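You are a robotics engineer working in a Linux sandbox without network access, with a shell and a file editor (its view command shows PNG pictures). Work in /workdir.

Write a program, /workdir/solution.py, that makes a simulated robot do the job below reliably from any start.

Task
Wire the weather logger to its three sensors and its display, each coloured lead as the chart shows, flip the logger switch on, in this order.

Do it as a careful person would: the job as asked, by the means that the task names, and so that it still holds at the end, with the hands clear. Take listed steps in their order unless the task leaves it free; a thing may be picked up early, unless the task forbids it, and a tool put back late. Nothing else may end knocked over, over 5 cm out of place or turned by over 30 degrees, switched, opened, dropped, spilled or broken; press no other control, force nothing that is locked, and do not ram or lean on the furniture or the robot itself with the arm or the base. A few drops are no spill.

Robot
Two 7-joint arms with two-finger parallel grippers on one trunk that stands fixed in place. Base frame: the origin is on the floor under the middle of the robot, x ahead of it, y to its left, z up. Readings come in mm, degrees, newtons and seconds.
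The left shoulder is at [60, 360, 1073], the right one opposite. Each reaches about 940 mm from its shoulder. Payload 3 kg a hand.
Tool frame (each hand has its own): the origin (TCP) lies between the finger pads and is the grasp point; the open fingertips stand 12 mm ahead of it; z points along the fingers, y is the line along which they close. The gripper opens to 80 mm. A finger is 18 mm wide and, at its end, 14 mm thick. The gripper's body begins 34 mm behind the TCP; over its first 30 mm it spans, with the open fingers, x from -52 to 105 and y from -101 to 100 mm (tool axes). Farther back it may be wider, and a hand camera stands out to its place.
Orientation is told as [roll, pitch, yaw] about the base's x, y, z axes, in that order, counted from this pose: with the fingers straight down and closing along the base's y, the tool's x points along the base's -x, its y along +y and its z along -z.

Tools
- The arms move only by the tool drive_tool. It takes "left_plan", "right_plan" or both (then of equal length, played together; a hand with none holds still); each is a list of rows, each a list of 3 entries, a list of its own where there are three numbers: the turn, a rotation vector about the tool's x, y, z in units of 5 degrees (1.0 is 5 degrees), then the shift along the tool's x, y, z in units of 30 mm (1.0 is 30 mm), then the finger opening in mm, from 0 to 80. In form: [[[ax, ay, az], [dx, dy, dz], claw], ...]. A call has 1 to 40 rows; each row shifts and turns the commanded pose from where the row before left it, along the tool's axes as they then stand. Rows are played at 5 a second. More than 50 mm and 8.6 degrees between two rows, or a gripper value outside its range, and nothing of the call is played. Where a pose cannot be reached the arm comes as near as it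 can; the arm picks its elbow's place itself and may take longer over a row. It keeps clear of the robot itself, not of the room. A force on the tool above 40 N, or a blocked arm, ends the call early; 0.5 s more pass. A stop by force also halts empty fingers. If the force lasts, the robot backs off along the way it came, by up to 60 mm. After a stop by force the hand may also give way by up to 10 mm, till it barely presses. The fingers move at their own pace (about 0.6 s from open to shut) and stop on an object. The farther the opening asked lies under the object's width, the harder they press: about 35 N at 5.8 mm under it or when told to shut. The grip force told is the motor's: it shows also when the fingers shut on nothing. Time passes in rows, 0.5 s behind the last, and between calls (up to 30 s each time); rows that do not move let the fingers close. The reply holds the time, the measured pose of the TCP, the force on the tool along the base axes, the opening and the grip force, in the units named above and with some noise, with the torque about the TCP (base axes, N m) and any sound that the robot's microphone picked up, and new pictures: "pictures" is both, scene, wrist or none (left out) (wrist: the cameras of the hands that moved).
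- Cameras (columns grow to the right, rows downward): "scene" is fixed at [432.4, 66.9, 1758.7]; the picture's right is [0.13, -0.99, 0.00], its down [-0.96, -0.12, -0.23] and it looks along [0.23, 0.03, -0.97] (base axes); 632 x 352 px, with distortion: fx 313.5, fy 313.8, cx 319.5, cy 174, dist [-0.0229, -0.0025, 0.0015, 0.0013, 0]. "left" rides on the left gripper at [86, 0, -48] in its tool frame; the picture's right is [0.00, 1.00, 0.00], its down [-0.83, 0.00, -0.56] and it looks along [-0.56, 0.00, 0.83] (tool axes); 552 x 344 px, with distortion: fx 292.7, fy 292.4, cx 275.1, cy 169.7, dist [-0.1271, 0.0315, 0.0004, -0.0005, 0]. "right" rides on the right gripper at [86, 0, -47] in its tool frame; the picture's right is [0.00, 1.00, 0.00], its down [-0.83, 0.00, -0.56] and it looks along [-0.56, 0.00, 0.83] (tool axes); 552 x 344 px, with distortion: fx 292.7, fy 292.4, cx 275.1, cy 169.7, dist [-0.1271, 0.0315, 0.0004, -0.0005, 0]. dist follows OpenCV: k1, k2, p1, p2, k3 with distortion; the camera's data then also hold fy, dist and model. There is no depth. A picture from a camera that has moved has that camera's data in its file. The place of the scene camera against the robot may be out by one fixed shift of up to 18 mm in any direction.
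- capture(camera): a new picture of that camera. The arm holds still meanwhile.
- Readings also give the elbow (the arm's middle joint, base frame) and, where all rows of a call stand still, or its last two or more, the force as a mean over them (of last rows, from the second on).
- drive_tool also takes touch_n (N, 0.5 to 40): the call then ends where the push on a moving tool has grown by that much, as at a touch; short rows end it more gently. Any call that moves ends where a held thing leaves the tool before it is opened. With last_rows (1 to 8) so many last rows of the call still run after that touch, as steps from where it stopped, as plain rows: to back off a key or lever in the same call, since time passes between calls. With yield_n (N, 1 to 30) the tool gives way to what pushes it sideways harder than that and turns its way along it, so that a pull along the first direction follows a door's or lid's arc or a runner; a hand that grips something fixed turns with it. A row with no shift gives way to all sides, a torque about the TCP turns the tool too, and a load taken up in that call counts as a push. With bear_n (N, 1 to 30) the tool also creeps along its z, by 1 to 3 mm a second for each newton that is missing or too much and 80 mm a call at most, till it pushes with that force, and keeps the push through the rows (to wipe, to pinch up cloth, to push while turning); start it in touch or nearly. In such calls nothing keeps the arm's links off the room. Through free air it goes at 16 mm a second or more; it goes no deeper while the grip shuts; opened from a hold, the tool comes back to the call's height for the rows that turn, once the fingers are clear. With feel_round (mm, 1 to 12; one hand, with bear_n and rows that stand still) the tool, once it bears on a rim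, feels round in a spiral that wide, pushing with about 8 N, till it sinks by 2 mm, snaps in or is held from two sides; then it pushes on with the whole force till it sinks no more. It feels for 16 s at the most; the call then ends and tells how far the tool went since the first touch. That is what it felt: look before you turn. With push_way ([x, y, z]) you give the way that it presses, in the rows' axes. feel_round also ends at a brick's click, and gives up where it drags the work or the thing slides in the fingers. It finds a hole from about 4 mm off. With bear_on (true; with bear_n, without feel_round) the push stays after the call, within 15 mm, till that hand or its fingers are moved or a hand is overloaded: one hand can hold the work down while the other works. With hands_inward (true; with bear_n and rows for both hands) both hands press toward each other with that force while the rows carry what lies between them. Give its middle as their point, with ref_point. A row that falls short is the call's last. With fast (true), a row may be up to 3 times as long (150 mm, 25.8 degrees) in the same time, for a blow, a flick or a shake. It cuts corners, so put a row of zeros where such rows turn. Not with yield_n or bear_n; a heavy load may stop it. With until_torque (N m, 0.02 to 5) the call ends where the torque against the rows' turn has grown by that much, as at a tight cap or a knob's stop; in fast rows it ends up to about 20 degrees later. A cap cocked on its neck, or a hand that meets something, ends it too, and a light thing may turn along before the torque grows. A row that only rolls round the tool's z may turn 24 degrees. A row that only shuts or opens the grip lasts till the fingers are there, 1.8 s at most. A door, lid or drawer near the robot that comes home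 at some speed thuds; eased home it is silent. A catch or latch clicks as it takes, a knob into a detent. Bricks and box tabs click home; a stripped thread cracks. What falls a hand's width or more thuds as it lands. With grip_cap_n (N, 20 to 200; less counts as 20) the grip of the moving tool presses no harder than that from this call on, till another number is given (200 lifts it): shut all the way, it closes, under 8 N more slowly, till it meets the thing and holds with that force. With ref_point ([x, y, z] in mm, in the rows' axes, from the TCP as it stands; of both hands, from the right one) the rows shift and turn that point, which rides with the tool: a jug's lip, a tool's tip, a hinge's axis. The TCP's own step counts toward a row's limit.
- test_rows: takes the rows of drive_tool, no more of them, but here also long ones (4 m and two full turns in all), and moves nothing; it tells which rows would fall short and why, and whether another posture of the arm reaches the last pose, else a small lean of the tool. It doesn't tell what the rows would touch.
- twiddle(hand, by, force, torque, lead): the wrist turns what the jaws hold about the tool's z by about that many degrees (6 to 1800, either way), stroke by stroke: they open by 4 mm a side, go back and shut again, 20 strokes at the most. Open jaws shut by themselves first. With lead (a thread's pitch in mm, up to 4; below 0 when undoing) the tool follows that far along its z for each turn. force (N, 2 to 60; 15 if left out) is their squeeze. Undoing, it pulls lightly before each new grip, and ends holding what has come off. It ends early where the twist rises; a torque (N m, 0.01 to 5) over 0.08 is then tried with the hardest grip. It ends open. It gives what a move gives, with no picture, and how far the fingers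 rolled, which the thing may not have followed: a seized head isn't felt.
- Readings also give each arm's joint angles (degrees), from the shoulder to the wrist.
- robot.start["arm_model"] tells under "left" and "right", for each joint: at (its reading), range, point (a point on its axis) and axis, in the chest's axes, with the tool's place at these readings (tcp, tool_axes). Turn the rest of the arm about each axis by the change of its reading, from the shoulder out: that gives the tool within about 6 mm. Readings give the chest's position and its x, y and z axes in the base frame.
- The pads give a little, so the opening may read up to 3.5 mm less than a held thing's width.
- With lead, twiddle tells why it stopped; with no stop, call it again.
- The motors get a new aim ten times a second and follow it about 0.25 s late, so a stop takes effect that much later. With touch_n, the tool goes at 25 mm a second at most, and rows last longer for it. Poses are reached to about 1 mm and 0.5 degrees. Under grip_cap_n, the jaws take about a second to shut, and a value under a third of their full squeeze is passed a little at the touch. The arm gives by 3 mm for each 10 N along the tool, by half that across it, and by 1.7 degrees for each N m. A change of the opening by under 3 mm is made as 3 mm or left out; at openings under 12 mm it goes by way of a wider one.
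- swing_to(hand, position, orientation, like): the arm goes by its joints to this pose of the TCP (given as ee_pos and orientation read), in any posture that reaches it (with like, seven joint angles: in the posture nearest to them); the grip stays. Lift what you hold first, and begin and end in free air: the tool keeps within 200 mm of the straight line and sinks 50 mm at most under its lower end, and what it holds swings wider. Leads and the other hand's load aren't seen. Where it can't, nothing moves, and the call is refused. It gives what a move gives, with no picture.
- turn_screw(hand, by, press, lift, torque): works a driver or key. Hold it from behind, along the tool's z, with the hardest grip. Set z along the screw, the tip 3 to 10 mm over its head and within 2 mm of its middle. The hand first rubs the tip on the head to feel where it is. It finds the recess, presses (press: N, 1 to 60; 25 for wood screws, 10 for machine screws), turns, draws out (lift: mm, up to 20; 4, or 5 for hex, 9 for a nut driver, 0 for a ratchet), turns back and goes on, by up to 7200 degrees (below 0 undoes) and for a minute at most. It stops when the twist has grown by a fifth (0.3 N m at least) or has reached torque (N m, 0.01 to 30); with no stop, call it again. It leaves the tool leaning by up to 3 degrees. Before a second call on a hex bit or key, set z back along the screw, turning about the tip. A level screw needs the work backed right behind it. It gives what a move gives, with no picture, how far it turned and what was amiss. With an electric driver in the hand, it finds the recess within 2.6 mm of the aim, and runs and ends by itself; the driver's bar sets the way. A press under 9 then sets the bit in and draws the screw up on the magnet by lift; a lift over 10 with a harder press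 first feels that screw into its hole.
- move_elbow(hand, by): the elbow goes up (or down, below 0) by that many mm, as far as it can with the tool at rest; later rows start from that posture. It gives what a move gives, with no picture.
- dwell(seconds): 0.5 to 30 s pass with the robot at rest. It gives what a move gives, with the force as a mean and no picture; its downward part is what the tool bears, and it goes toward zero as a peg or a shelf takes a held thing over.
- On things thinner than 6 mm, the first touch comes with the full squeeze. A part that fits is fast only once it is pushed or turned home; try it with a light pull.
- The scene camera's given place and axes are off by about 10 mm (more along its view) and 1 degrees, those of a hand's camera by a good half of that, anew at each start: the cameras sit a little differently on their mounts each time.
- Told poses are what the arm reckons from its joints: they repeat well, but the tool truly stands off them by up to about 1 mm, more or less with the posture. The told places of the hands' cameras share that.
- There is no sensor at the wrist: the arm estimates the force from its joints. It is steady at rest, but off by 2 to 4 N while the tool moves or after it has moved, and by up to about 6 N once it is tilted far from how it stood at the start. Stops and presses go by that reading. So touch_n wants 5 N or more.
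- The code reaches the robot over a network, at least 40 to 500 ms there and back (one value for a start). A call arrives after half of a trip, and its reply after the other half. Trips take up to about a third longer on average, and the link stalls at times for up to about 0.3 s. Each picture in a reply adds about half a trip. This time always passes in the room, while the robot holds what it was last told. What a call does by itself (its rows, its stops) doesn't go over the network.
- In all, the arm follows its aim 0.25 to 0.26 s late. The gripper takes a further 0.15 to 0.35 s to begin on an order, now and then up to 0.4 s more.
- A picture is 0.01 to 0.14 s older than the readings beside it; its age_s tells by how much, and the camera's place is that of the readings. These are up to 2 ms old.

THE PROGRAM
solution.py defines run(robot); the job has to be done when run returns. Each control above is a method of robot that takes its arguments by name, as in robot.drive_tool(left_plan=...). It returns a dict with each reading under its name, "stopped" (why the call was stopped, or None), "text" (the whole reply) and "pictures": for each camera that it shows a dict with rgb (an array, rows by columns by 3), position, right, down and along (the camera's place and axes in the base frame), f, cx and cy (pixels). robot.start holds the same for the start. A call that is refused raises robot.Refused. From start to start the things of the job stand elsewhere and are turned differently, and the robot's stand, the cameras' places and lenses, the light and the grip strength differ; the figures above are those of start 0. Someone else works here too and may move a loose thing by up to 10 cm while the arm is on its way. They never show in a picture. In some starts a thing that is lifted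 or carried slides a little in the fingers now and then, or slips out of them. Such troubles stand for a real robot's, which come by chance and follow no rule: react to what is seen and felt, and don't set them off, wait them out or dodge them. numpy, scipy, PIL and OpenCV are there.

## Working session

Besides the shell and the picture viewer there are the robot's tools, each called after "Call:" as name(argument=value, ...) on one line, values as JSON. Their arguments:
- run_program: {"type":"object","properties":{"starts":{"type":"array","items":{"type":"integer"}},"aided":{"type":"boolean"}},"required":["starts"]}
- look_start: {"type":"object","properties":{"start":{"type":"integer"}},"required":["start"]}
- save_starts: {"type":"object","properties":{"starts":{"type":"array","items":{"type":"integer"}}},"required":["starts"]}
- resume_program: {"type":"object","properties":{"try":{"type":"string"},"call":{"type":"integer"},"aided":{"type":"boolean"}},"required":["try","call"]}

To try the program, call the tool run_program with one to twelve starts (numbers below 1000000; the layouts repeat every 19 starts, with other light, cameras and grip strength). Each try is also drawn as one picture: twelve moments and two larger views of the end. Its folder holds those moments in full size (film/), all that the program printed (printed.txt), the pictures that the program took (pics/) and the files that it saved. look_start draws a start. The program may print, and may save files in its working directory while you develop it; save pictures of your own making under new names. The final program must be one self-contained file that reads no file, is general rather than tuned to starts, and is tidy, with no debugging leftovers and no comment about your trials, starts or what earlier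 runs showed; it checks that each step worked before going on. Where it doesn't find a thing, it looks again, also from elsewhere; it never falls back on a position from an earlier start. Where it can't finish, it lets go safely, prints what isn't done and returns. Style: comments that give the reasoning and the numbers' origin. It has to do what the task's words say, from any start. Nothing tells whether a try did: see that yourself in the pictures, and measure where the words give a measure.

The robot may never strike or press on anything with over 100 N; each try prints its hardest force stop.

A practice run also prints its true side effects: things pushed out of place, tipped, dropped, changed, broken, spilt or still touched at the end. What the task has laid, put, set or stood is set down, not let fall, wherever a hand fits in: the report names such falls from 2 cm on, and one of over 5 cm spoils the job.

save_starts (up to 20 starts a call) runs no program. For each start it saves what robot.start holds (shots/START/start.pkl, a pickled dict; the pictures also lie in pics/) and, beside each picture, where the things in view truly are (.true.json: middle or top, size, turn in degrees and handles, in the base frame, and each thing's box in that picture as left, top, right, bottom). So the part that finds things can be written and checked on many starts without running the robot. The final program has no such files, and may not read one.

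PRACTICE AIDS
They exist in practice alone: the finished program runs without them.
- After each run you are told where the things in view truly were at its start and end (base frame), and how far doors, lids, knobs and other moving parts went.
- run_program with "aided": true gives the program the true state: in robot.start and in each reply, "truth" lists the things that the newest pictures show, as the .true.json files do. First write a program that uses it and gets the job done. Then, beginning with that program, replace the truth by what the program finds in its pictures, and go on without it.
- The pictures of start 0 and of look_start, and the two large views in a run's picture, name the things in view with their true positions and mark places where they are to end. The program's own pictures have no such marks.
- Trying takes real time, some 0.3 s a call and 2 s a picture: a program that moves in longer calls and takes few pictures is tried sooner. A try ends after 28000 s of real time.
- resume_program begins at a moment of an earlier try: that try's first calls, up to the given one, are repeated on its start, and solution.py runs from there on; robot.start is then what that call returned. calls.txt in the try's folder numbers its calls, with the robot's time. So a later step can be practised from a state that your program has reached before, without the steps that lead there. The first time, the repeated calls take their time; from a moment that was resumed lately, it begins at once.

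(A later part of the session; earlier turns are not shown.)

```bash
cd /workdir; cat dev/p/g_handling.py dev/p/h_wiring.py dev/p/i_main.py
```

```text
# ---------------------------------------------------------------- getting about and looking over the table

REST = {'left': (-240, 500, 320, -15, 0), 'right': (-200, -370, 320, -15, 0)}
FREE_X = -135.0         # this far from the devices the hand has room to turn any way
Scene = namedtuple('Scene', 'plugs cords')      # the loose plugs, and for each colour the places it covers


def raised(pose):
    return shifted(pose, z=max(0.0, ABOVE_ALL - pose[2]))


def leaning(pose, lean):
    return np.array([*pose[:3], lean, pose[4]])


def rest(arm):
    """Take a hand up and out of the other's way, and leave its arm in the same posture each time."""
    pose = REST[arm.side]
    if not arm.is_at(pose) and not arm.move(raised(arm.pose), pose):
        # A joint is at its end. A swing frees it, but needs room round the hand.
        arm.move(shifted(arm.pose, x=min(0.0, FREE_X - 40 - arm.pose[0])))
        arm.move(raised(arm.pose))
        if arm.pose[2] < 150:
            raise Trouble(f'the {arm.side} hand cannot rise')
    if not (arm.is_at(pose) and arm.elbow_is_up()):
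        arm.swing(pose)


def way_in(arm, poses, opening):
    """A way from rest to the first pose, after which the arm can follow the others; or None.

    Coming straight down near the shoulder may tip the elbow over, till a joint ends. The second
    way comes down farther out and then across, still above the leads.
    """
    outside = np.array([FREE_X - 15, 0.75 * REST[arm.side][1], 110, -25, 0])
    for way in ([raised(poses[0]), poses[0]], [outside, poses[0]]):
        if clearance([arm.pose, *way], opening) > 6 and arm.reaches([*way, *poses[1:]]):
            return way
    return None


def travel(arm, way, opening):
    arm.claw = float(opening)
    if not arm.move(*way) and not arm.move(way[-1], touch_n=GUARD_N):
        raise Trouble(f'the {arm.side} hand did not get to its place')


def survey(rig, wanted):
    """Look over the table, from more places if fewer plugs show than wanted (a count for each colour)."""
    sightings, cords = [], {colour: np.zeros(TABLE.shape[:2], bool) for colour in KINDS}
    for x, left_y, right_y in ((-240, 500, 0), (-190, 330, -120), (-290, 620, 110)):
        views = []
        for arm, y in zip(rig.arms, (left_y, right_y)):
            travel(arm, [(x, y, *REST[arm.side][2:])], arm.claw)
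            views.append(arm.look())
            rest(arm)
        for view, colour in product(views, KINDS):
            cords[colour] |= lead_cells(view, colour, CORD_RADIUS)
            sightings += [(abs(plug.y - view.camera[1, 3]), plug) for plug in find_plugs(view, colour)]
        plugs = []
        for _, plug in sorted(sightings):       # the view from nearest overhead counts
            if all(other.colour != plug.colour or apart(other, plug) > BODY for other in plugs):
                plugs.append(plug)
        if all(sum(plug.colour == colour for plug in plugs) >= count for colour, count in wanted.items()):
            break
    return Scene(plugs, {colour: TABLE[cells] for colour, cells in cords.items()})


def apart(one, other):
    return np.hypot(one.x - other.x, one.y - other.y)


def plugs_of(scene, colour):
    """A lead's loose plugs from right to left."""
    return sorted((plug for plug in scene.plugs if plug.colour == colour), key=lambda plug: plug.y)


def solids_round(scene, plug):
    return [solid for other in scene.plugs if other.colour != plug.colour or apart(other, plug) > BODY
            for solid in plug_solids(other)]


@contextmanager
def attempt(rig):
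    """A step that may fail. Either way it ends with the hands empty and at rest, ready to look again."""
    try:
        yield
    except (Trouble, rig.robot.Refused) as trouble:
        print('Setback:', trouble)
    for arm in rig.arms:
        put_down(arm)
        rest(arm)


# ---------------------------------------------------------------- moving plugs

# How the hand holds a plug: turned from its heading, leaning, with the TCP so far behind the body's
# middle, the fingertips so high above the table, and opened so much wider than it beforehand.
Grasp = namedtuple('Grasp', 'turn lean back gap slack')
# At 32 degrees the hand passes under the sensors' heads while its camera still clears the table;
# 8 mm back leaves the fingers clear of the device when the plug is home.
WIRING_GRASPS = [Grasp(0, 32, 8, 1.4, slack) for slack in (12, 7)]
# Just to move a plug any hold will do; at 5 mm the fingertips stay above a cord that lies beside it.
MOVING_GRASPS = [Grasp(turn_by, lean, 0, gap, slack)
                 for lean, gap, slack in ((0, 1.5, 12), (30, 1.5, 12), (0, 5.0, 7)) for turn_by in (0, 180)]
# Lean, distance behind the plug and height of the shut fingertips; the last passes over a screw tab.
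RAKES = ((10, 21, 4.0), (24, 19, 4.0), (33, 15, 4.0), (33, 14, 6.6))
LIFT = 22.0             # enough to pass over another plug
# A place on a plug's route. The wrist turns best with the hand upright, so a route may ask for that.
Stop = namedtuple('Stop', 'x y heading lift upright', defaults=(LIFT, False))


def hand_pose(x, y, heading, grasp):
    """Where the hand holds a plug that lies on the table."""
    lean = np.radians(grasp.lean)
    tip = 9 * np.sin(lean) + 12 * np.cos(lean)      # how far the fingers' lowest edge is under the TCP
    return np.array([*([x, y] - grasp.back * direction(heading)), grasp.gap + tip, grasp.lean,
                     wrapped(heading + grasp.turn)])


def hand_way(grasp, route):
    return [leaning(shifted(hand_pose(*stop[:3], grasp), z=stop.lift), 0 if stop.upright else grasp.lean)
            for stop in route]


def descent(plug, grasp):
    """The upright pose from which a plug is measured, a pose just over it, and the grasp itself."""
    pose = hand_pose(plug.x, plug.y, plug.heading, grasp)
    return [leaning(shifted(pose, z=80), 0), shifted(pose, z=25), pose]


def has_room(scene, plug, grasp):
    """Whether the hand can come down on a plug without touching a fixture, a plug or a cord."""
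    poses, opening = descent(plug, grasp), KINDS[plug.colour].width + grasp.slack
    cords = np.concatenate([cells for colour, cells in scene.cords.items() if colour != plug.colour])
    along, across, _ = np.abs((cords - poses[-1][:3]) @ turn('z', plug.heading)).T
    if grasp.gap < 2 * CORD_RADIUS and ((along < 11) & (across < opening / 2 + 15)).sum() > 8:
        return False
    return clearance(poses, opening, solids_round(scene, plug)) > 3.0


def choose_grasp(arms, scene, plug, grasps, route):
    """The first arm, grasp and way in by which a plug can be taken along a route; or None."""
    for grasp in grasps:
        poses, opening = descent(plug, grasp) + hand_way(grasp, route), KINDS[plug.colour].width + grasp.slack
        headings = np.array(poses)[:, 4]
        wraps = np.abs(headings).max() > 176 or np.abs(np.diff(headings)).max() > 180
        if wraps or not has_room(scene, plug, grasp) or clearance(poses[2:], opening) < 2.0:
            continue
        for arm in arms:
            way = way_in(arm, poses, opening)
            if way:
                return arm, grasp, way
    return None


def measure(arm, plug):
    """A plug as it shows from close by. It may have been moved while the hand was on its way."""
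    seen, overlap = fit_plug(arm.look(), plug)
    if overlap < GOOD_OVERLAP or apart(seen, plug) > 12 or abs(wrapped(seen.heading - plug.heading)) > 12:
        raise Trouble(f'the {plug.colour} plug is not where it was')
    return seen


def check_held(arm, colour):
    """A plug held by its sides keeps the fingers 0.8 mm under its width apart."""
    if abs(arm.opening - (KINDS[colour].width - 0.8)) > 1.2:
        raise Trouble(f'the {colour} plug is not in the fingers (opening {arm.opening:.1f} mm)')


def pick(scene, plug, arm, grasp, way):
    travel(arm, way, KINDS[plug.colour].width + grasp.slack)
    plug = measure(arm, plug)
    _, over, pose = descent(plug, grasp)
    if not (has_room(scene, plug, grasp) and arm.move(over, pace=CARRY) and arm.move(pose, touch_n=GUARD_N)):
        raise Trouble(f'no room for the fingers at the {plug.colour} plug')
    if grasp in WIRING_GRASPS:
        arm.settle(pose)
    arm.grip(0)
    check_held(arm, plug.colour)
    return arm.pose - pose


def carry(arm, colour, way):
    for pose in way:
        arrived = arm.move(pose, pace=CARRY)
        check_held(arm, colour)
        if not arrived and not arm.move(pose, touch_n=GUARD_N):
            raise Trouble(f'the hand was stopped while carrying the {colour} plug')


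def put_down(arm):
    """Lay down what the hand holds, if anything, away from the devices."""
    if arm.claw == 0 and arm.opening > 3:
        x, y, z, lean, heading = arm.pose
        if x > FREE_X and y < ROW_END and z > SOCKET_Z:
            arm.move((FREE_X + 15, y, z, lean, heading), touch_n=2 * GUARD_N)
        low = hand_pose(*arm.pose[[0, 1, 4]], Grasp(0, lean, 0, 2.0, 0))
        arm.move(low, touch_n=GUARD_N)
        arm.grip(arm.opening + 9)
        arm.move(shifted(arm.pose, z=30), pace=CARRY)


def shift_plug(rig, scene, plug, route):
    """Lay a plug down at the end of a route; tells whether there was a way to."""
    route = [Stop(plug.x, plug.y, plug.heading), *route]
    arms = rig.arms if plug.y + route[-1].y > 0 else rig.arms[::-1]
    choice = choose_grasp(arms, scene, plug, MOVING_GRASPS, route)
    if choice:
        arm, grasp, _ = choice
        pick(scene, plug, *choice)
        carry(arm, plug.colour, hand_way(grasp, route))
        put_down(arm)
    return bool(choice)


def rake_way(plug, lean, behind, gap):
    """Poses to look at a plug, to come down behind it, and to draw it out."""
    start = hand_pose(plug.x + behind, plug.y, 0, Grasp(0, lean, 0, gap, 0))
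    end = hand_pose(FREE_X + 12, plug.y, 0, Grasp(0, 10, 0, 4.5, 0))
    return [np.array([-85, plug.y, 100, 0, 0]), shifted(start, x=-20, z=35), shifted(start, z=12), start, end]


def rake_plug(rig, scene, plug):
    """Draw a plug away from the devices with shut fingers; tells whether there was a way to.

    A hand that closes on a plug lying along the row stands out 103 mm toward the devices. Facing
    them it is slim, so it can reach behind the plug.
    """
    if plug.x < FREE_X + 10:
        return False
    for style, arm in product(RAKES, rig.arms if plug.y > 0 else rig.arms[::-1]):
        poses = rake_way(plug, *style)
        if clearance(poses, 0) < 2.5 or clearance(poses[2:4], 0, solids_round(scene, plug)) < 1:
            continue
        way = way_in(arm, poses, 0)
        if way:
            travel(arm, way, 0)
            _, near, *stroke = rake_way(measure(arm, plug), *style)
            if not (arm.move(near, pace=CARRY) and arm.move(*stroke, touch_n=GUARD_N)):
                raise Trouble(f'the hand touched something at the {plug.colour} plug')
            arm.move(shifted(arm.pose, x=8, z=10))
            return True
    return False


LANES_X = (-285.0, -220.0, -155.0, -90.0)       # 65 mm apart, which leaves room for the fingers
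ASIDE_Y = ROW_END + 110.0                       # where the trailing plug of a lead laid aside ends


def lay_aside(rig, scene, colour, lane):
    """One step toward pulling a lead out to the left by its left plug; tells whether one was open."""
    plugs = plugs_of(scene, colour)
    if len(plugs) < 2:
        return False
    left = plugs[-1]
    route = [Stop(min(left.x, lane), max(left.y, ASIDE_Y), 90), Stop(lane, ASIDE_Y + LEAD_SPAN, 90)]
    return shift_plug(rig, scene, left, route) or rake_plug(rig, scene, left)


def clear_front(rig):
    """Lay the leads side by side on the bare table left of the devices.

    Where they lie at first, the loops of wired leads would cover the plugs of the others.
    """
    lanes = {}
    for _ in range(16):
        with attempt(rig):
            scene = survey(rig, dict.fromkeys(KINDS, 2))
            if not lanes:
                outer_first = sorted(KINDS, key=lambda c: np.mean([p.x for p in plugs_of(scene, c)] or [0]))
                lanes = dict(zip(outer_first, LANES_X))
            waiting = [colour for colour in lanes if any(plug.y < ROW_END for plug in plugs_of(scene, colour))]
            if not any(lay_aside(rig, scene, colour, lanes[colour]) for colour in waiting):
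                return


# ---------------------------------------------------------------- plugging in

CORRIDOR_X = -270.0     # the loops of wired leads reach 200 mm from the devices
# Offsets (left, up) at which a socket is tried. It catches a plug from 1 mm off, and the fingers
# centre a plug sideways but let it tip, so height comes first.
TRIES = [(0, 0), (0, 1.4), (0, -1.4), (1.2, 0), (-1.2, 0), (0, 2.8), (0, -2.8),
         (1.2, 1.4), (-1.2, 1.4), (1.2, -1.4), (-1.2, -1.4), (0, 4.2), (0, -4.2)]


def arm_for(rig, socket):
    return rig.left if socket[1] > 0 else rig.right


def sight_sockets(rig, wiring):
    """Measure each socket from where its arm will stand to plug it, which cancels that arm's error."""
    sockets = [(place, KINDS[colour].hole) for colour, places in wiring.items() for place in places]
    for arm in rig.arms:
        own = sorted((s for s in sockets if arm_for(rig, s[0]) is arm), key=lambda socket: abs(socket[0][1]))
        travel(arm, [(FREE_X, own[0][0][1], 110, 0, 0)], 50)
        for place, hole in own:
            for x, z in ((-55, 60), (-70, 70), (-60, 50)):
                arm.move((x, place[1], z, 32, 0), pace=CARRY)
                seen = find_socket(arm.look(), place, hole, 4.0)
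                if seen is not None:
                    place[:] = seen
                    break
            else:
                raise Trouble('a socket does not show where the chart has it')
        rest(arm)


def push_home(arm, colour, mouth):
    """Feel a held plug into its socket and push it home. At the mouth pose its nose meets the face."""
    nose = KINDS[colour].nose
    for left, up in TRIES:
        before = shifted(mouth, -4, left, up)
        arm.move(before, touch_n=GUARD_N)
        arm.settle(before)
        check_held(arm, colour)
        arm.move(shifted(arm.pose, x=10), pace=1.0, touch_n=8)
        if arm.pose[0] - mouth[0] > 1.6:
            arm.move(shifted(arm.pose, x=nose + 5), pace=1.5, touch_n=28)
            if arm.pose[0] - mouth[0] > nose - 2:
                return
        arm.move(shifted(arm.pose, x=before[0] - arm.pose[0]), pace=SLOW)
    raise Trouble(f'the {colour} plug did not go into its socket')


def plug_in(rig, scene, plug, socket, tethered):
    """Take a plug to its socket; tells whether there was a way to."""
    kind = KINDS[plug.colour]
    y, level = socket[1], socket[2] - kind.height / 2
    route = [Stop(plug.x, plug.y, plug.heading), Stop(plug.x, plug.y, plug.heading, level, True)]
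    if not tethered and plug.y > y + 250:       # round the loops of the wired leads
        route.append(Stop(CORRIDOR_X, y + 200, -90, level, True))
    route += [Stop(CORRIDOR_X + 50, y, 0, level, True), Stop(-80, y, 0, level), Stop(-BODY / 2, y, 0, level)]
    choice = choose_grasp([arm_for(rig, socket)], scene, plug, WIRING_GRASPS, route)
    if choice:
        arm, grasp, _ = choice
        *way, home = hand_way(grasp, route)
        off = pick(scene, plug, *choice)
        mouth = shifted(home, x=-kind.nose, z=off[2])
        carry(arm, plug.colour, [*way, shifted(mouth, x=-12)])
        arm.look()
        push_home(arm, plug.colour, mouth)
        arm.grip(kind.width + 12)
        arm.move(shifted(arm.pose, x=-25, z=40), pace=CARRY)
        arm.move((-75, y, 125, 5, 0), pace=CARRY)
        arm.look()
    return bool(choice)


def fetch(rig, scene, plug, socket, other_socket):
    """Move a plug to a free place from which it can be taken to its socket."""
    if other_socket is None:
        route = [Stop(CORRIDOR_X, socket[1] + 90, -50)]
        if plug.y > ROW_END and plug.x > FREE_X - 50:
            route.insert(0, Stop(CORRIDOR_X, plug.y - 60, -90))
    else:
        route = [Stop(CORRIDOR_X, other_socket[1] + 160, 95)]
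    if not (shift_plug(rig, scene, plug, route) or rake_plug(rig, scene, plug)):
        raise Trouble(f'no way to take the {plug.colour} plug')


def wire_lead(rig, colour, sockets):
    """Plug in both ends of a lead: the right plug first and to the right, so that it doesn't cross itself."""
    empty, filled = sorted(sockets, key=lambda socket: socket[1]), []
    for _ in range(10):
        with attempt(rig):
            scene = survey(rig, {colour: len(empty)})
            plugs = plugs_of(scene, colour)
            if not plugs:
                raise Trouble(f'no loose {colour} plug shows')
            if plug_in(rig, scene, plugs[0], empty[0], bool(filled)):
                filled.append(empty.pop(0))
            else:
                fetch(rig, scene, plugs[0], empty[0], filled[0] if filled else None)
        if not empty:
            return
    raise Trouble(f'the {colour} lead could not be wired')


# ---------------------------------------------------------------- the switch, and the whole job

def switch_on(rig):
    """Push the knob to the right with the side of the shut fingers, the hand standing across the row."""
    x, y, _ = KNOB_OFF
    for arm, heading in ((rig.left, -90), (rig.right, 90), (rig.right, -90)):
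        start = np.array([x, y + 8 + 9 + 6, BOX_TOP + 4 + 12, 0, heading])
        end = shifted(start, y=-6 - KNOB_TRAVEL - 4)
        way = way_in(arm, [shifted(start, z=40), start, end], 0)
        if way and clearance([start, end], 0) > 3:
            travel(arm, way, 0)
            if not arm.move(start, touch_n=GUARD_N):
                raise Trouble('the hand touched something at the switch')
            arm.move(end, pace=2.0, touch_n=32)
            arm.move(shifted(arm.pose, y=10), shifted(arm.pose, y=10, z=40), pace=CARRY)
            return
    raise Trouble('the switch is out of reach')


def run(robot):
    rig = Rig(robot)
    try:
        find_logger(rig)
        wiring = read_chart(rig)
        calibrate(rig, wiring)
        for arm in rig.arms:
            rest(arm)
        sight_sockets(rig, wiring)
        clear_front(rig)
        *sensors, display = wiring
        for colour in [*sorted(sensors, key=lambda c: (np.ptp(wiring[c][:, 1]).round(-2), wiring[c][0, 1])), display]:
            wire_lead(rig, colour, wiring[colour])
        switch_on(rig)
    except Trouble as trouble:
        print('Not done:', trouble)
    for arm in rig.arms:
        rest(arm)
```

```bash
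cd /workdir; cat dev/H.py dev/rp.py dev/ev.py dev/ins.py dev/ed.py dev/calls.py; ls runs | tail -20
```

```text
# ======== dev harness
import pickle as _pk, time as _tm
class _Log:
    def __init__(s, robot):
        s._r = robot; s.start = robot.start; s.Refused = robot.Refused; s.log = [('start', {}, s._slim(robot.start), '')]; s.ev = []
    def _slim(s, r):
        r = dict(r); r.pop('arm_model', None); return r
    def __getattr__(s, name):
        def f(**kw):
            import sys
            fr = sys._getframe(1); st = []
            while fr and fr.f_code.co_name != 'run':
                if fr.f_code.co_name[0] not in '<_': st.append(fr.f_code.co_name)
                fr = fr.f_back
            r = getattr(s._r, name)(**kw); s.log.append((name, kw, s._slim(r), '/'.join(st[::-1]))); return r
        return f
def _plain(x):
    if isinstance(x, Arm): return x.side
    if isinstance(x, Scene): return ('scene', _plain(x.plugs))
    if isinstance(x, (list, tuple)): return [_plain(y) for y in x]
    if isinstance(x, dict): return {k: _plain(v) for k, v in x.items()}
    if isinstance(x, np.ndarray): return x.round(2).tolist() if x.size < 50 else '..'
    if isinstance(x, (float, np.floating)): return round(float(x), 2)
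    if isinstance(x, (bool, np.bool_)): return bool(x)
    if isinstance(x, (str, int, type(None))): return x
    return '.'
def _trace(name):
    g = globals()[name]
    def _f(*a, **k):
        global _RIG
        if isinstance(a[0], Rig): _RIG = a[0]
        e = [name, len(LOG.log), _plain(a), None, None]; LOG.ev.append(e)
        try:
            r = g(*a, **k); e[3] = _plain(r); return r
        except Exception as x:
            e[3] = 'EXC ' + str(x); raise
        finally: e[4] = len(LOG.log)
    globals()[name] = _f
for _n in 'find_logger survey choose_grasp measure pick shift_plug rake_plug push_home plug_in fetch switch_on standing_out knob_travel reseat held_offset'.split():
    if _n in globals(): _trace(_n)
_run = run
def run(robot):
    global LOG
    LOG = _Log(robot); t0 = _tm.time()
    try: _run(LOG)
    finally:
        _pk.dump(LOG.log, open('log.pkl', 'wb'))
        _pk.dump((LOG.ev, _RIG.frame, [(a.mount, a.tint) for a in _RIG.arms]), open('ev.pkl', 'wb'))
"""offline helpers: load solution parts + logs"""
import glob,pickle,sys,numpy as np,cv2
from sheet import sheet
exec(''.join(open(f).read() for f in sorted(glob.glob('/workdir/dev/p/*.py'))))
class Fake:
    Refused=Exception
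    def __init__(s,log): s.log=log; s.start=log[0][2]; s.i=0
    def __getattr__(s,name):
        def f(**kw):
            s.i+=1
            while s.log[s.i][0]!=name: s.i+=1
            return s.log[s.i][2]
        return f
def load(d): return pickle.load(open(d+'/log.pkl','rb'))
def dirs(*ns): return [d for n in ns for d in sorted(glob.glob(f'/workdir/runs/{n:03d}_*'),key=lambda d:int(d.split('start')[1]))]
def views(log,rig,tag=''):
    out=[]
    for i,(n,kw,r,st) in enumerate(log):
        if 'left_ee_pos' in r: rig.reply=r
        if n=='capture' and tag in st and kw['camera']!='scene':
            v=View(getattr(rig,kw['camera']),r['pictures'][kw['camera']]); v.truth=r.get('truth'); v.i=i; v.st=st; out.append(v)
    return out
def true_frame(d):
    import json
    s=int(d.split('start')[1])%19
    sw=[t for t in json.load(open(f'/workdir/shots/{s}/pics/000_scene.true.json'))['things'] if 'switch' in t['name']][0]['centre']
    return transform(np.eye(3),[sw[0]-27,sw[1]+42.5,730])
def up(v): return np.ascontiguousarray(np.clip(v.rgb,0,255).astype(np.uint8)[::-1,::-1])
def true_plugs(truth,frame):
    out=[]
    for t in truth or []:
        if t['name'].endswith('plug'):
            c=t['name'].split()[0]; h=wrapped(t['yaw']+90); p=apply(np.linalg.inv(frame),t['centre']); p[:2]+=(5-KINDS[c].nose/2)*direction(h)
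            out.append(Plug(c,*p,h,t.get('tilt',0)-90,0))
    return out
def perr(p,T):
    T=[t for t in T if t.colour==p.colour]
    if not T: return np.full(4,np.nan)
    t=min(T,key=lambda t:np.hypot(t.x-p.x,t.y-p.y)); d=np.array([p.x-t.x,p.y-t.y])
    return np.array([d@direction(t.heading),d@direction(t.heading+90),p.z-t.z,wrapped(p.heading-t.heading)])
def crop(v,p,r=40,k=4,mask=True):
    c=v.project(np.array(p[1:4])); M=np.float32([[k,0,(r-c[0])*k],[0,k,(r-c[1])*k]])
    im=cv2.warpAffine(np.clip(v.rgb,0,255).astype(np.uint8),M,(2*r*k,2*r*k),flags=cv2.INTER_CUBIC)
    if mask:
        m=cv2.warpAffine(np.float32(colour_mask(v.rgb,p.colour)),M,(2*r*k,2*r*k))>.5
        im[m&~ndimage.binary_erosion(m)]=(255,0,255)
    for part in plug_parts(p.colour):
        o=outline(v,apply(plug_matrix(p),part)); cv2.polylines(im,[np.int32((o-c+r)*k+.5)],True,(255,255,255),1)
    return im[::-1,::-1]
np.set_printoptions(suppress=True,precision=2,linewidth=200)
def restore(d):
    log=load(d); ev,frame,arms=pickle.load(open(d+'/ev.pkl','rb')); rig=Rig(Fake(log)); rig.frame=frame
    for a,(m,t) in zip(rig.arms,arms): a.mount=m; a.tint=t
    return log,ev,rig
def D(n,s): return f'/workdir/runs/{int(n):03d}_start{s}'
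def ps(p): return f"{p[0][0]}({p[1]:.0f},{p[2]:.0f},{p[4]:.0f})"
"""ev.py run start [from to]: events"""
from rp import *
log,ev,rig=restore(D(*sys.argv[1:3])); lo,hi=(map(int,sys.argv[3:5]) if len(sys.argv)>3 else (0,1e9))
for n,i,a,r,j in ev:
    if not lo<=i<=hi: continue
    if n=='survey' and not isinstance(r,str): print(i,'survey',' '.join(ps(p) for p in sorted(r[1],key=lambda p:(p[0],p[2]))))
    elif n=='choose_grasp': print('   grasp',r and r[:2])
    elif n=='measure' and not isinstance(r,str):
        T=true_plugs(log[j-1][2].get('truth'),rig.frame); print('   measure',ps(r),'err',perr(Plug(*r),T))
    elif n in('shift_plug','rake_plug','plug_in'): print(i,n,ps(a[2]),r)
    elif n=='push_home': print(i,n,a[1],r,j-i,'calls',[l[2]['heard'] for l in log[i:j] if l[2].get('heard')])
    elif n not in('pick','fetch','find_logger'): print(i,n,r)
"""ins.py run [starts]: every probe: aim offsets, depth, force, true nose offset"""
from rp import *
np.set_printoptions(precision=1)
for d in ([D(sys.argv[1],s) for s in sys.argv[2:]] or dirs(int(sys.argv[1]))):
    log,ev,rig=restore(d); tf=true_frame(d)
    for n,i,a,r,j in [e for e in ev if e[0]=='push_home']:
        arm=getattr(rig,a[0]); c=a[1]; mouth=np.array(a[2]); sy=min(PORTS_Y+DEVICES_Y,key=lambda y:abs(y-mouth[1])); print(d[-7:],i,c,mouth[:3],r)
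        for k in range(i,j):
            kw,rp_=log[k][1:3]
            if log[k][0]!='drive_tool' or 'settle' in log[k][3] or kw.get('touch_n') in (None,15): continue
            rig.reply=rp_; T=[t for t in true_plugs(rp_.get('truth'),tf) if t.colour==c and abs(t.y-sy)<20]
            s=''
            if T: t=T[0]; s=f'true tip x {t.x+13+KINDS[c].nose:.1f} y {t.y-sy:.1f} z {t.z-45:.1f} h {t.heading:.0f} p {t.pitch:.0f}'
            print('    ',kw['touch_n'],(arm.pose-mouth)[:3],'F',arm.force,s,'stop' if rp_['stopped'] else '',rp_.get('heard') or '')
import glob
def sub(part,*pairs):
    p=glob.glob(f'/workdir/dev/p/{part}_*.py')[0]; s=open(p).read()
    for a,b in zip(pairs[::2],pairs[1::2]):
        assert s.count(a)==1,(s.count(a),a)
        s=s.replace(a,b)
    open(p,'w').write(s)
"""calls.py run start from to"""
from rp import *
log,ev,rig=restore(D(*sys.argv[1:3])); lo,hi=map(int,sys.argv[3:5])
np.set_printoptions(precision=1)
for i,(n,kw,r,st) in enumerate(log):
    if 'left_ee_pos' in r: rig.reply=r
    if not lo<=i<=hi: continue
    st='/'.join([s for s in st.split('/') if s not in('drive','move','picture')][-2:])
    if n=='drive_tool':
        for a in rig.arms:
            if a.side+'_plan' in kw: print(i,st,a.side[0],a.pose,'F',a.force,'o',a.opening,r['stopped'] or '',r.get('heard') or '',*([np.int32(r[a.side+'_joint angles'])] if len(sys.argv)>5 else []))
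    elif n=='test_rows': print(i,st,r['text'][:150])
    else: print(i,st,n)
007_start10
007_start11
007_start12
007_start13
007_start16
007_start17
007_start2
007_start4
007_start6
008_start1
009_start13
009_start3
009_start5
010_start3
010_start5
010_start7
011_start3
011_start5
011_start7
011_start9
```

```bash
cd /workdir; python3 dev/ins.py 11 2>&1 | cut -c1-170
```

```text
_start3 201 red [ -35.  -149.8   55.5] None
     8 [ 1.   0.3 -1. ] F [-0.2  0.2 -0.5] true tip x 1.0 y -0.5 z -1.0 h 0 p 0 stop 
     8 [3.7 0.2 0.3] F [-5.1  1.4 -1.1] true tip x 4.0 y -0.5 z 0.0 h 0 p -1  
     28 [14.   0.1 -0.2] F [-27.1  -3.1   2.7] true tip x 14.0 y -0.5 z 0.0 h 0 p 0  snap
_start3 241 red [-35.  -74.8  55. ] None
     8 [ 3.8 -0.  -0.2] F [-5.3 -0.2  0. ] true tip x 4.0 y -0.5 z 0.0 h 0 p 0  
     28 [13.9  0.4  0.2] F [-27.8  -5.1   4.4] true tip x 14.0 y -0.5 z 0.0 h 0 p 0  snap
_start3 272 blue [-34.   75.   54.9] None
     8 [4.  0.2 0. ] F [-5.4  0.3  1.2] true tip x 4.5 y -0.5 z 0.0 h 0 p 0  
     28 [12.8  0.3  0. ] F [-3.9  1.1  0.1] true tip x 12.5 y -0.5 z 0.0 h 0 p 0 stop snap
_start3 302 blue [-34.  151.   55.8] None
     8 [ 3.8 -0.3 -0.7] F [-5.6  1.7 -2.7] true tip x 4.5 y -0.5 z 0.0 h 0 p 0  
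     28 [13.6 -0.6 -0.4] F [-4.1  1.6 -1.1] true tip x 12.5 y -0.5 z 0.0 h 0 p 0 stop snap
_start3 333 yellow [-34.   25.4  55.7] None
     8 [ 1.7 -0.   0.3] F [-1.2  0.6 -0.7] true tip x 4.5 y -0.5 z 1.0 h 0 p -1 stop 
     28 [10.6 -0.5 -0.6] F [-28.4   4.2   3.8] true tip x 12.5 y -0.5 z 0.0 h 0 p 0  snap
     8 [ 1.7 -0.2  0.7] F [-2.7  2.  -0.6] true tip x 4.5 y -0.5 z 1.0 h 0 p -2 stop 
     28 [10.4 -0.5  0.6] F [-28.    5.4   3.4] true tip x 12.5 y -0.5 z 1.0 h 0 p -2  snap
     8 [ 3.9 -0.2 -1.1] F [-5.5  0.3  1.8] true tip x 6.5 y -0.5 z -1.0 h 0 p 2  
     28 [ 6.7 -0.3 -1.7] F [-3.   1.5  2.9] true tip x 8.5 y -0.5 z -1.0 h 0 p 3 stop 
     8 [ 2.2  0.6 -0.1] F [-1.9  0.9 -0.4] true tip x 4.5 y 0.5 z 0.0 h -1 p 0 stop 
     28 [11.4 -0.  -0.3] F [-26.    2.6   4.3] true tip x 12.5 y -0.5 z 0.0 h 0 p 0  snap
_start3 390 yellow [-34.  232.   55.8] None
     8 [ 4.5  0.1 -0.3] F [-5.8  0.8  0.6] true tip x 4.5 y -0.5 z 0.0 h 0 p 0  
     28 [12.6 -0.  -0.4] F [-31.8   1.2   6.4] true tip x 12.5 y -0.5 z 0.0 h 0 p 0  snap
_start3 443 green [ -30.  -231.8   56.6] None
     8 [ 2.7  0.7 -0.3] F [ 1.3 -0.3  0.3] true tip x 2.5 y -0.5 z 0.0 h 0 p 0 stop 
     28 [ 9.   0.4 -0.2] F [-18.8  -2.8   4.9] true tip x 8.5 y 0.5 z 0.0 h 0 p -1  snap
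_start3 475 green [-30.  -24.6  55.8] None
     8 [2.5 0.2 0.1] F [-0.4  0.3 -0.3] true tip x 2.5 y 0.5 z 0.0 h 0 p 0 stop 
     28 [ 9.4  0.4 -0.1] F [-18.5  -4.    3.2] true tip x 8.5 y 0.5 z 0.0 h 0 p 0  snap
_start5 207 red [ -35.  -150.4   55.4] None
     8 [3.2 0.2 0. ] F [-4.3  3.9  1.3] true tip x 3.0 y -0.5 z 0.0 h 0 p 0  
     28 [14.   0.5  0. ] F [-4.2  2.7  2.9] true tip x 14.0 y -0.5 z 0.0 h 0 p 0 stop snap
_start5 237 red [-35.  -75.   55.7] None
     8 [ 3.8 -0.  -0.6] F [-4.3  0.5 -1.7] true tip x 4.0 y -0.5 z -1.0 h 0 p 2  
     28 [13.8  0.1 -0.7] F [-29.9  -0.9   4.7] true tip x 14.0 y -0.5 z -1.0 h 0 p 2  snap
_start5 268 blue [-34.   75.2  55.1] None
     8 [ 5.5 -0.1  0. ] F [-4.2 -0.6  0.1] true tip x 5.5 y -0.5 z 0.0 h 0 p 0  
     28 [12.9 -0.3  0.2] F [-5.3  1.  -0.9] true tip x 12.5 y -0.5 z 0.0 h 0 p 0 stop snap
_start5 322 blue [-34.  150.2  56. ] None
     8 [ 3.1 -0.2 -0.3] F [-6.8  1.1 -1.8] true tip x 3.5 y -0.5 z 0.0 h 0 p 0  
     28 [12.7 -0.4 -0.1] F [-4.2 -0.8 -0.9] true tip x 12.5 y -0.5 z 0.0 h 0 p -1 stop snap
_start5 354 yellow [-34.   24.8  55.2] None
     8 [ 2.4  0.2 -1.5] F [-1.8  0.1  0.4] true tip x 4.5 y -0.5 z -1.0 h 0 p 3 stop 
     28 [ 5.9 -0.3 -1.3] F [-2.2 -0.5  2. ] true tip x 7.5 y -0.5 z -1.0 h 0 p 3 stop 
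     8 [2.9 0.2 0.1] F [-0.9 -0.3 -0.5] true tip x 4.5 y -0.5 z 0.0 h 0 p 0 stop 
     28 [11.7 -0.   0.4] F [-3.6 -1.1 -0.6] true tip x 12.5 y -0.5 z 0.0 h 0 p 0 stop snap
_start5 392 yellow [-34.  232.2  55.6] None
     8 [ 3.8 -0.1 -0.1] F [-5.6 -1.1 -1. ] true tip x 3.5 y -0.5 z 0.0 h 0 p 0  
     28 [13.   0.1  0. ] F [-3.5 -0.  -1.6] true tip x 12.5 y -0.5 z 0.0 h 0 p 0 stop snap
_start5 446 green [ -30.  -232.2   56.9] None
     8 [2.8 0.1 0.1] F [-3.9  3.5 -0.2] true tip x 2.5 y -0.5 z 0.0 h 0 p -1  
     28 [9.6 0.5 0.2] F [-23.2   2.1   2.4] true tip x 9.5 y -0.5 z 0.0 h 0 p -1  snap
_start5 496 green [-30.  -24.6  56. ] None
     8 [ 2.5 -0.3  0.2] F [-0.3  2.1 -0.9] true tip x 2.5 y -0.5 z 0.0 h 1 p 0 stop 
     28 [ 9.  -0.1  0.1] F [-22.8  -0.4   4.1] true tip x 8.5 y -0.5 z 0.0 h 0 p -1  snap
_start7 198 red [ -35.  -150.8   55.8] None
     8 [ 3.9  0.3 -0.3] F [-0.6 -2.1 -2.6] true tip x 4.0 y -0.5 z 0.0 h 0 p 0 stop 
     28 [13.9  0.3 -0.2] F [-1.9 -2.6  0.7] true tip x 14.0 y -0.5 z 0.0 h 0 p 0 stop snap
_start7 227 red [-35.  -75.6  56.1] None
     8 [ 4.6  0.2 -0.2] F [-3.8 -1.8 -0.9] true tip x 5.0 y -0.5 z 0.0 h 0 p 0  
     28 [14.3  0.2 -0.4] F [-5.  -2.5 -0.1] true tip x 14.0 y -0.5 z 0.0 h 0 p 0 stop snap
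_start7 262 blue [-34.   75.6  55.4] None
     8 [ 4.3 -0.4 -0.4] F [-4.2  0.5  0.6] true tip x 3.5 y 0.5 z 0.0 h 0 p 0  
     28 [13.6 -0.7 -0.5] F [-4.4  1.6  0.8] true tip x 12.5 y -0.5 z 0.0 h 0 p 0 stop snap
_start7 296 blue [-34.  150.4  55.6] None
     8 [ 4.2 -0.8 -0.3] F [-5.3  1.8  0.3] true tip x 3.5 y -0.5 z 0.0 h 1 p 0  
     28 [13.8 -0.3 -0.3] F [-31.8   2.5   3.7] true tip x 12.5 y -0.5 z 0.0 h 0 p 0  snap
_start7 327 yellow [-34.   25.   56.1] None
     8 [ 4.6 -0.2 -0.4] F [-5.   2.6 -0.6] true tip x 4.5 y -0.5 z 0.0 h 0 p 0  
     28 [13.  -0.3 -0.4] F [-5.8  3.1  0.2] true tip x 12.5 y -0.5 z 0.0 h 0 p 0 stop snap
_start7 358 yellow [-34.  232.2  55.5] None
     8 [ 4.1 -0.3 -0. ] F [-4.7  2.1 -0.7] true tip x 4.5 y -0.5 z 0.0 h 0 p -1  
     28 [13.  -0.5 -0.2] F [-4.   2.   1.8] true tip x 12.5 y -0.5 z 0.0 h 0 p 0 stop snap
_start7 412 green [ -30.  -233.2   57.7] None
     8 [ 3.   0.4 -0.2] F [-1.1 -0.1 -1.8] true tip x 3.5 y -0.5 z 0.0 h 0 p -1 stop 
     28 [ 9.1  0.7 -0.2] F [-21.9  -3.    1.4] true tip x 9.5 y -0.5 z 0.0 h 0 p -1  snap
_start7 445 green [-30.  -25.4  57.2] None
     8 [ 2.7  0.5 -0.1] F [-1.  -0.9 -2. ] true tip x 2.5 y 0.5 z 0.0 h 0 p -1 stop 
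     28 [9.5 0.2 0.1] F [-21.9  -5.5   0.6] true tip x 8.5 y -0.5 z 0.0 h 0 p -1  snap
_start9 199 red [ -35.  -150.2   55.7] None
     8 [ 4.  -0.1 -0.1] F [-4.2 -0.8 -0.6] true tip x 4.0 y -0.5 z 0.0 h 0 p 0  
     28 [14.6  0.3 -0.3] F [-27.3  -2.5   6.2] true tip x 14.0 y -0.5 z 0.0 h 0 p 0  snap
_start9 230 red [-35.  -74.8  55.7] None
     8 [ 4.  -0.2 -0.3] F [-5.4 -0.5 -1.4] true tip x 4.0 y -0.5 z 0.0 h 0 p 0  
     28 [14.2  0.3 -0.2] F [-28.2  -6.7   6.1] true tip x 14.0 y -0.5 z 0.0 h 0 p 0  snap
_start9 264 blue [-34.   75.6  55.8] None
     8 [ 3.7 -0.1 -0.3] F [-2.6 -4.9 -1.1] true tip x 4.5 y -0.5 z 0.0 h 0 p 0  
     28 [12.3 -0.1 -0.2] F [-3.  -2.1  0.6] true tip x 12.5 y -0.5 z 0.0 h 0 p 0 stop snap
_start9 293 blue [-34.  150.8  55.3] None
     8 [ 5.7 -1.   1. ] F [-2.  -3.8  1.1] true tip x 4.5 y -0.5 z 0.0 h 0 p 0  
     28 [14.2 -0.7  0.9] F [-1.5 -2.2  2.8] true tip x 12.5 y -0.5 z 0.0 h 0 p -1 stop snap
_start9 326 yellow [-34.   25.2  55.5] None
     8 [ 4.1  0.5 -0.1] F [-1.3 -2.5  0. ] true tip x 5.5 y 0.5 z 0.0 h 0 p 0  
     28 [11.6 -0.  -0.1] F [-2.6 -1.5  0.9] true tip x 12.5 y -0.5 z 0.0 h 0 p 0 stop snap
_start9 355 yellow [-34.  232.4  55.2] None
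     8 [ 4.2 -0.3 -0.5] F [-2.4 -3.8  0.5] true tip x 4.5 y -0.5 z 0.0 h 1 p 0  
     28 [12.2 -0.1 -0.4] F [-2.2 -2.   0.4] true tip x 12.5 y -0.5 z 0.0 h 0 p 0 stop snap
_start9 409 green [ -30.  -231.6   56.7] None
     8 [ 3.  -0.2 -0.2] F [-1.5 -0.2 -1.3] true tip x 2.5 y -0.5 z 0.0 h 0 p 0 stop 
     28 [ 9.6  0.2 -0.1] F [-22.8  -1.9   1.8] true tip x 9.5 y -0.5 z 0.0 h 0 p 0  snap
_start9 442 green [-30.  -25.   56.7] None
     8 [ 3.   0.5 -0.1] F [-2.2  1.7 -0.8] true tip x 2.5 y -0.5 z 0.0 h 0 p -1 stop 
     28 [ 9.4  0.7 -0.1] F [-19.5  -4.7   4.7] true tip x 8.5 y 0.5 z 0.0 h 0 p -1  snap
```

```bash
cd /workdir; python3 dev/ev.py 11 5 2>&1 | cut -c1-200; ls runs/011_start5 runs/011_start5/film
```

```text
46 survey b(-169,-180,-84) b(-200,222,93) g(-58,-175,-89) g(-46,229,86) r(-137,-215,-90) r(-137,187,89) y(-100,-201,-91) y(-92,200,88)
51 shift_plug b(-200,222,93) True
   grasp ['left', [0, 0, 0, 1.5, 12]]
   measure b(-199,222,94) err [ 0.03  0.31 -0.14  0.41]
65 survey b(-258,380,-84) b(-282,779,90) g(-57,-175,-89) g(-47,228,85) r(-136,-215,-89) r(-137,187,89) y(-99,-201,-90) y(-93,200,89)
70 shift_plug r(-137,187,89) True
   grasp ['left', [0, 0, 0, 1.5, 12]]
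   measure r(-137,188,90) err [-0.15  0.51 -0.14  0.  ]
83 survey b(-258,380,-83) b(-282,779,90) g(-58,-174,-89) g(-46,228,84) r(-203,379,-87) r(-218,779,89) y(-100,-201,-91) y(-92,200,88)
88 shift_plug y(-92,200,88) False
   grasp None
88 rake_plug y(-92,200,88) True
   measure y(-91,201,89) err [-0.27  0.37 -0.14  0.2 ]
95 survey b(-259,379,-84) b(-283,779,90) g(-58,-175,-89) g(-47,228,86) r(-203,379,-87) r(-218,778,89) y(-100,-201,-91) y(-141,194,105)
100 shift_plug y(-141,194,105) True
   grasp ['left', [0, 0, 0, 1.5, 12]]
   measure y(-140,196,107) err [-0.62  0.14 -0.14  0.69]
114 survey b(-259,379,-83) b(-283,779,90) g(-58,-174,-89) g(-47,228,86) r(-204,379,-87) r(-219,779,90) y(-145,380,-87) y(-153,779,87)
119 shift_plug g(-47,228,86) False
   grasp None
119 rake_plug g(-47,228,86) True
   measure g(-46,228,88) err [ 0.06  0.43 -0.14  0.36]
129 survey b(-259,379,-84) b(-283,779,90) g(-58,-175,-90) g(-137,208,122) r(-204,378,-86) r(-218,779,89) y(-145,379,-87) y(-153,779,88)
134 shift_plug g(-137,208,122) True
   grasp ['left', [0, 0, 0, 1.5, 12]]
   measure g(-136,210,124) err [ 0.46 -0.13 -0.14  0.9 ]
149 survey b(-258,380,-84) b(-283,779,90) g(-100,376,-90) g(-88,779,87) r(-203,379,-87) r(-218,779,89) y(-145,380,-88) y(-153,779,88)
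154 survey b(-259,379,-83) b(-283,779,90) g(-101,377,-91) g(-88,779,88) r(-204,379,-87) r(-219,779,90) y(-145,380,-87) y(-153,779,87)
159 plug_in r(-204,379,-87) False
   grasp None
163 shift_plug r(-204,379,-87) True
   grasp ['left', [0, 0, 0, 1.5, 12]]
   measure r(-205,378,-87) err [-0.6  -0.2  -0.14 -0.55]
178 survey b(-259,379,-84) b(-283,778,89) g(-101,377,-92) g(-88,778,88) r(-268,-64,-61) r(-250,322,79) y(-145,379,-89) y(-153,779,88)
195 plug_in r(-268,-64,-61) True
   grasp ['right', [0, 32, 8, 1.4, 12]]
   measure r(-267,-64,-60) err [-1.4   0.48 -0.14 -0.15]
207 push_home red None 7 calls ['snap']
219 survey b(-259,380,-83) b(-283,779,90) g(-101,376,-89) g(-88,779,89) r(-269,127,117) y(-145,379,-86) y(-153,779,88)
225 plug_in r(-269,127,117) True
   grasp ['right', [0, 32, 8, 1.4, 12]]
   measure r(-268,128,117) err [-0.73 -0.22 -0.14  0.11]
237 push_home red None 7 calls ['snap']
250 survey b(-258,379,-84) b(-283,778,90) g(-100,376,-92) g(-88,778,90) y(-145,379,-89) y(-152,778,88)
255 plug_in b(-258,379,-84) True
   grasp ['left', [0, 32, 8, 1.4, 12]]
   measure b(-260,379,-84) err [-1.01 -0.17 -0.14  0.26]
268 push_home blue None 7 calls ['snap']
281 survey b(-279,343,120) g(-100,376,-92) g(-88,779,88) y(-144,379,-87) y(-152,779,88)
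286 plug_in b(-279,343,120) EXC the blue plug is not in the fingers (opening 0.0 mm)
   grasp ['left', [0, 32, 8, 1.4, 12]]
   measure b(-282,345,120) err [ 1.09  0.58 -0.14  0.16]
301 survey b(-251,260,75) g(-100,377,-89) g(-88,779,87) y(-144,379,-87) y(-153,779,90)
306 plug_in b(-251,260,75) True
   grasp ['left', [0, 32, 8, 1.4, 12]]
   measure b(-253,260,74) err [-0.9  -0.1  -0.14 -0.86]
322 push_home blue None 7 calls ['snap']
335 survey g(-100,376,-90) g(-88,779,87) y(-145,379,-89) y(-153,779,90)
340 plug_in y(-145,379,-89) True
   grasp ['left', [0, 32, 8, 1.4, 12]]
   measure y(-146,380,-89) err [-1.78 -0.31 -0.14 -0.46]
354 push_home yellow None 11 calls ['snap']
371 survey g(-100,376,-88) g(-89,779,88) y(-258,305,111)
376 plug_in y(-258,305,111) True
   grasp ['left', [0, 32, 8, 1.4, 12]]
   measure y(-258,306,112) err [-0.66  1.09 -0.14  0.76]
392 push_home yellow None 6 calls ['snap']
404 survey g(-100,377,-89) g(-89,779,87)
409 plug_in g(-100,377,-89) False
   grasp None
411 shift_plug g(-100,377,-89) True
   grasp ['left', [0, 0, 0, 1.5, 12]]
   measure g(-102,377,-93) err [-0.94 -0.3  -0.14 -1.05]
425 survey g(-272,-144,-60) g(-262,241,79)
430 plug_in g(-272,-144,-60) True
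   grasp ['right', [0, 32, 8, 1.4, 12]]
   measure g(-271,-144,-59) err [-0.16 -0.1  -0.14 -0.89]
446 push_home green None 7 calls ['snap']
459 survey g(-276,40,119)
464 plug_in g(-276,40,119) EXC the green plug is not in the fingers (opening 0.0 mm)
   grasp ['right', [0, 32, 8, 1.4, 12]]
   measure g(-275,41,119) err [-0.5  -0.47 -0.14  1.05]
475 survey g(-223,-19,43)
480 plug_in g(-223,-19,43) True
   grasp ['right', [0, 32, 8, 1.4, 12]]
   measure g(-222,-19,44) err [-0.13  0.34 -0.14  0.84]
496 push_home green None 7 calls ['snap']
509 switch_on None
runs/011_start5:
calls.txt
ev.pkl
film
film.png
log.pkl
pics
printed.txt
solution.py

runs/011_start5/film:
00_0s.png
01_40s.png
02_65s.png
03_111s.png
04_162s.png
05_234s.png
06_297s.png
07_416s.png
08_572s.png
09_749s.png
10_833s.png
11_944s.png
```

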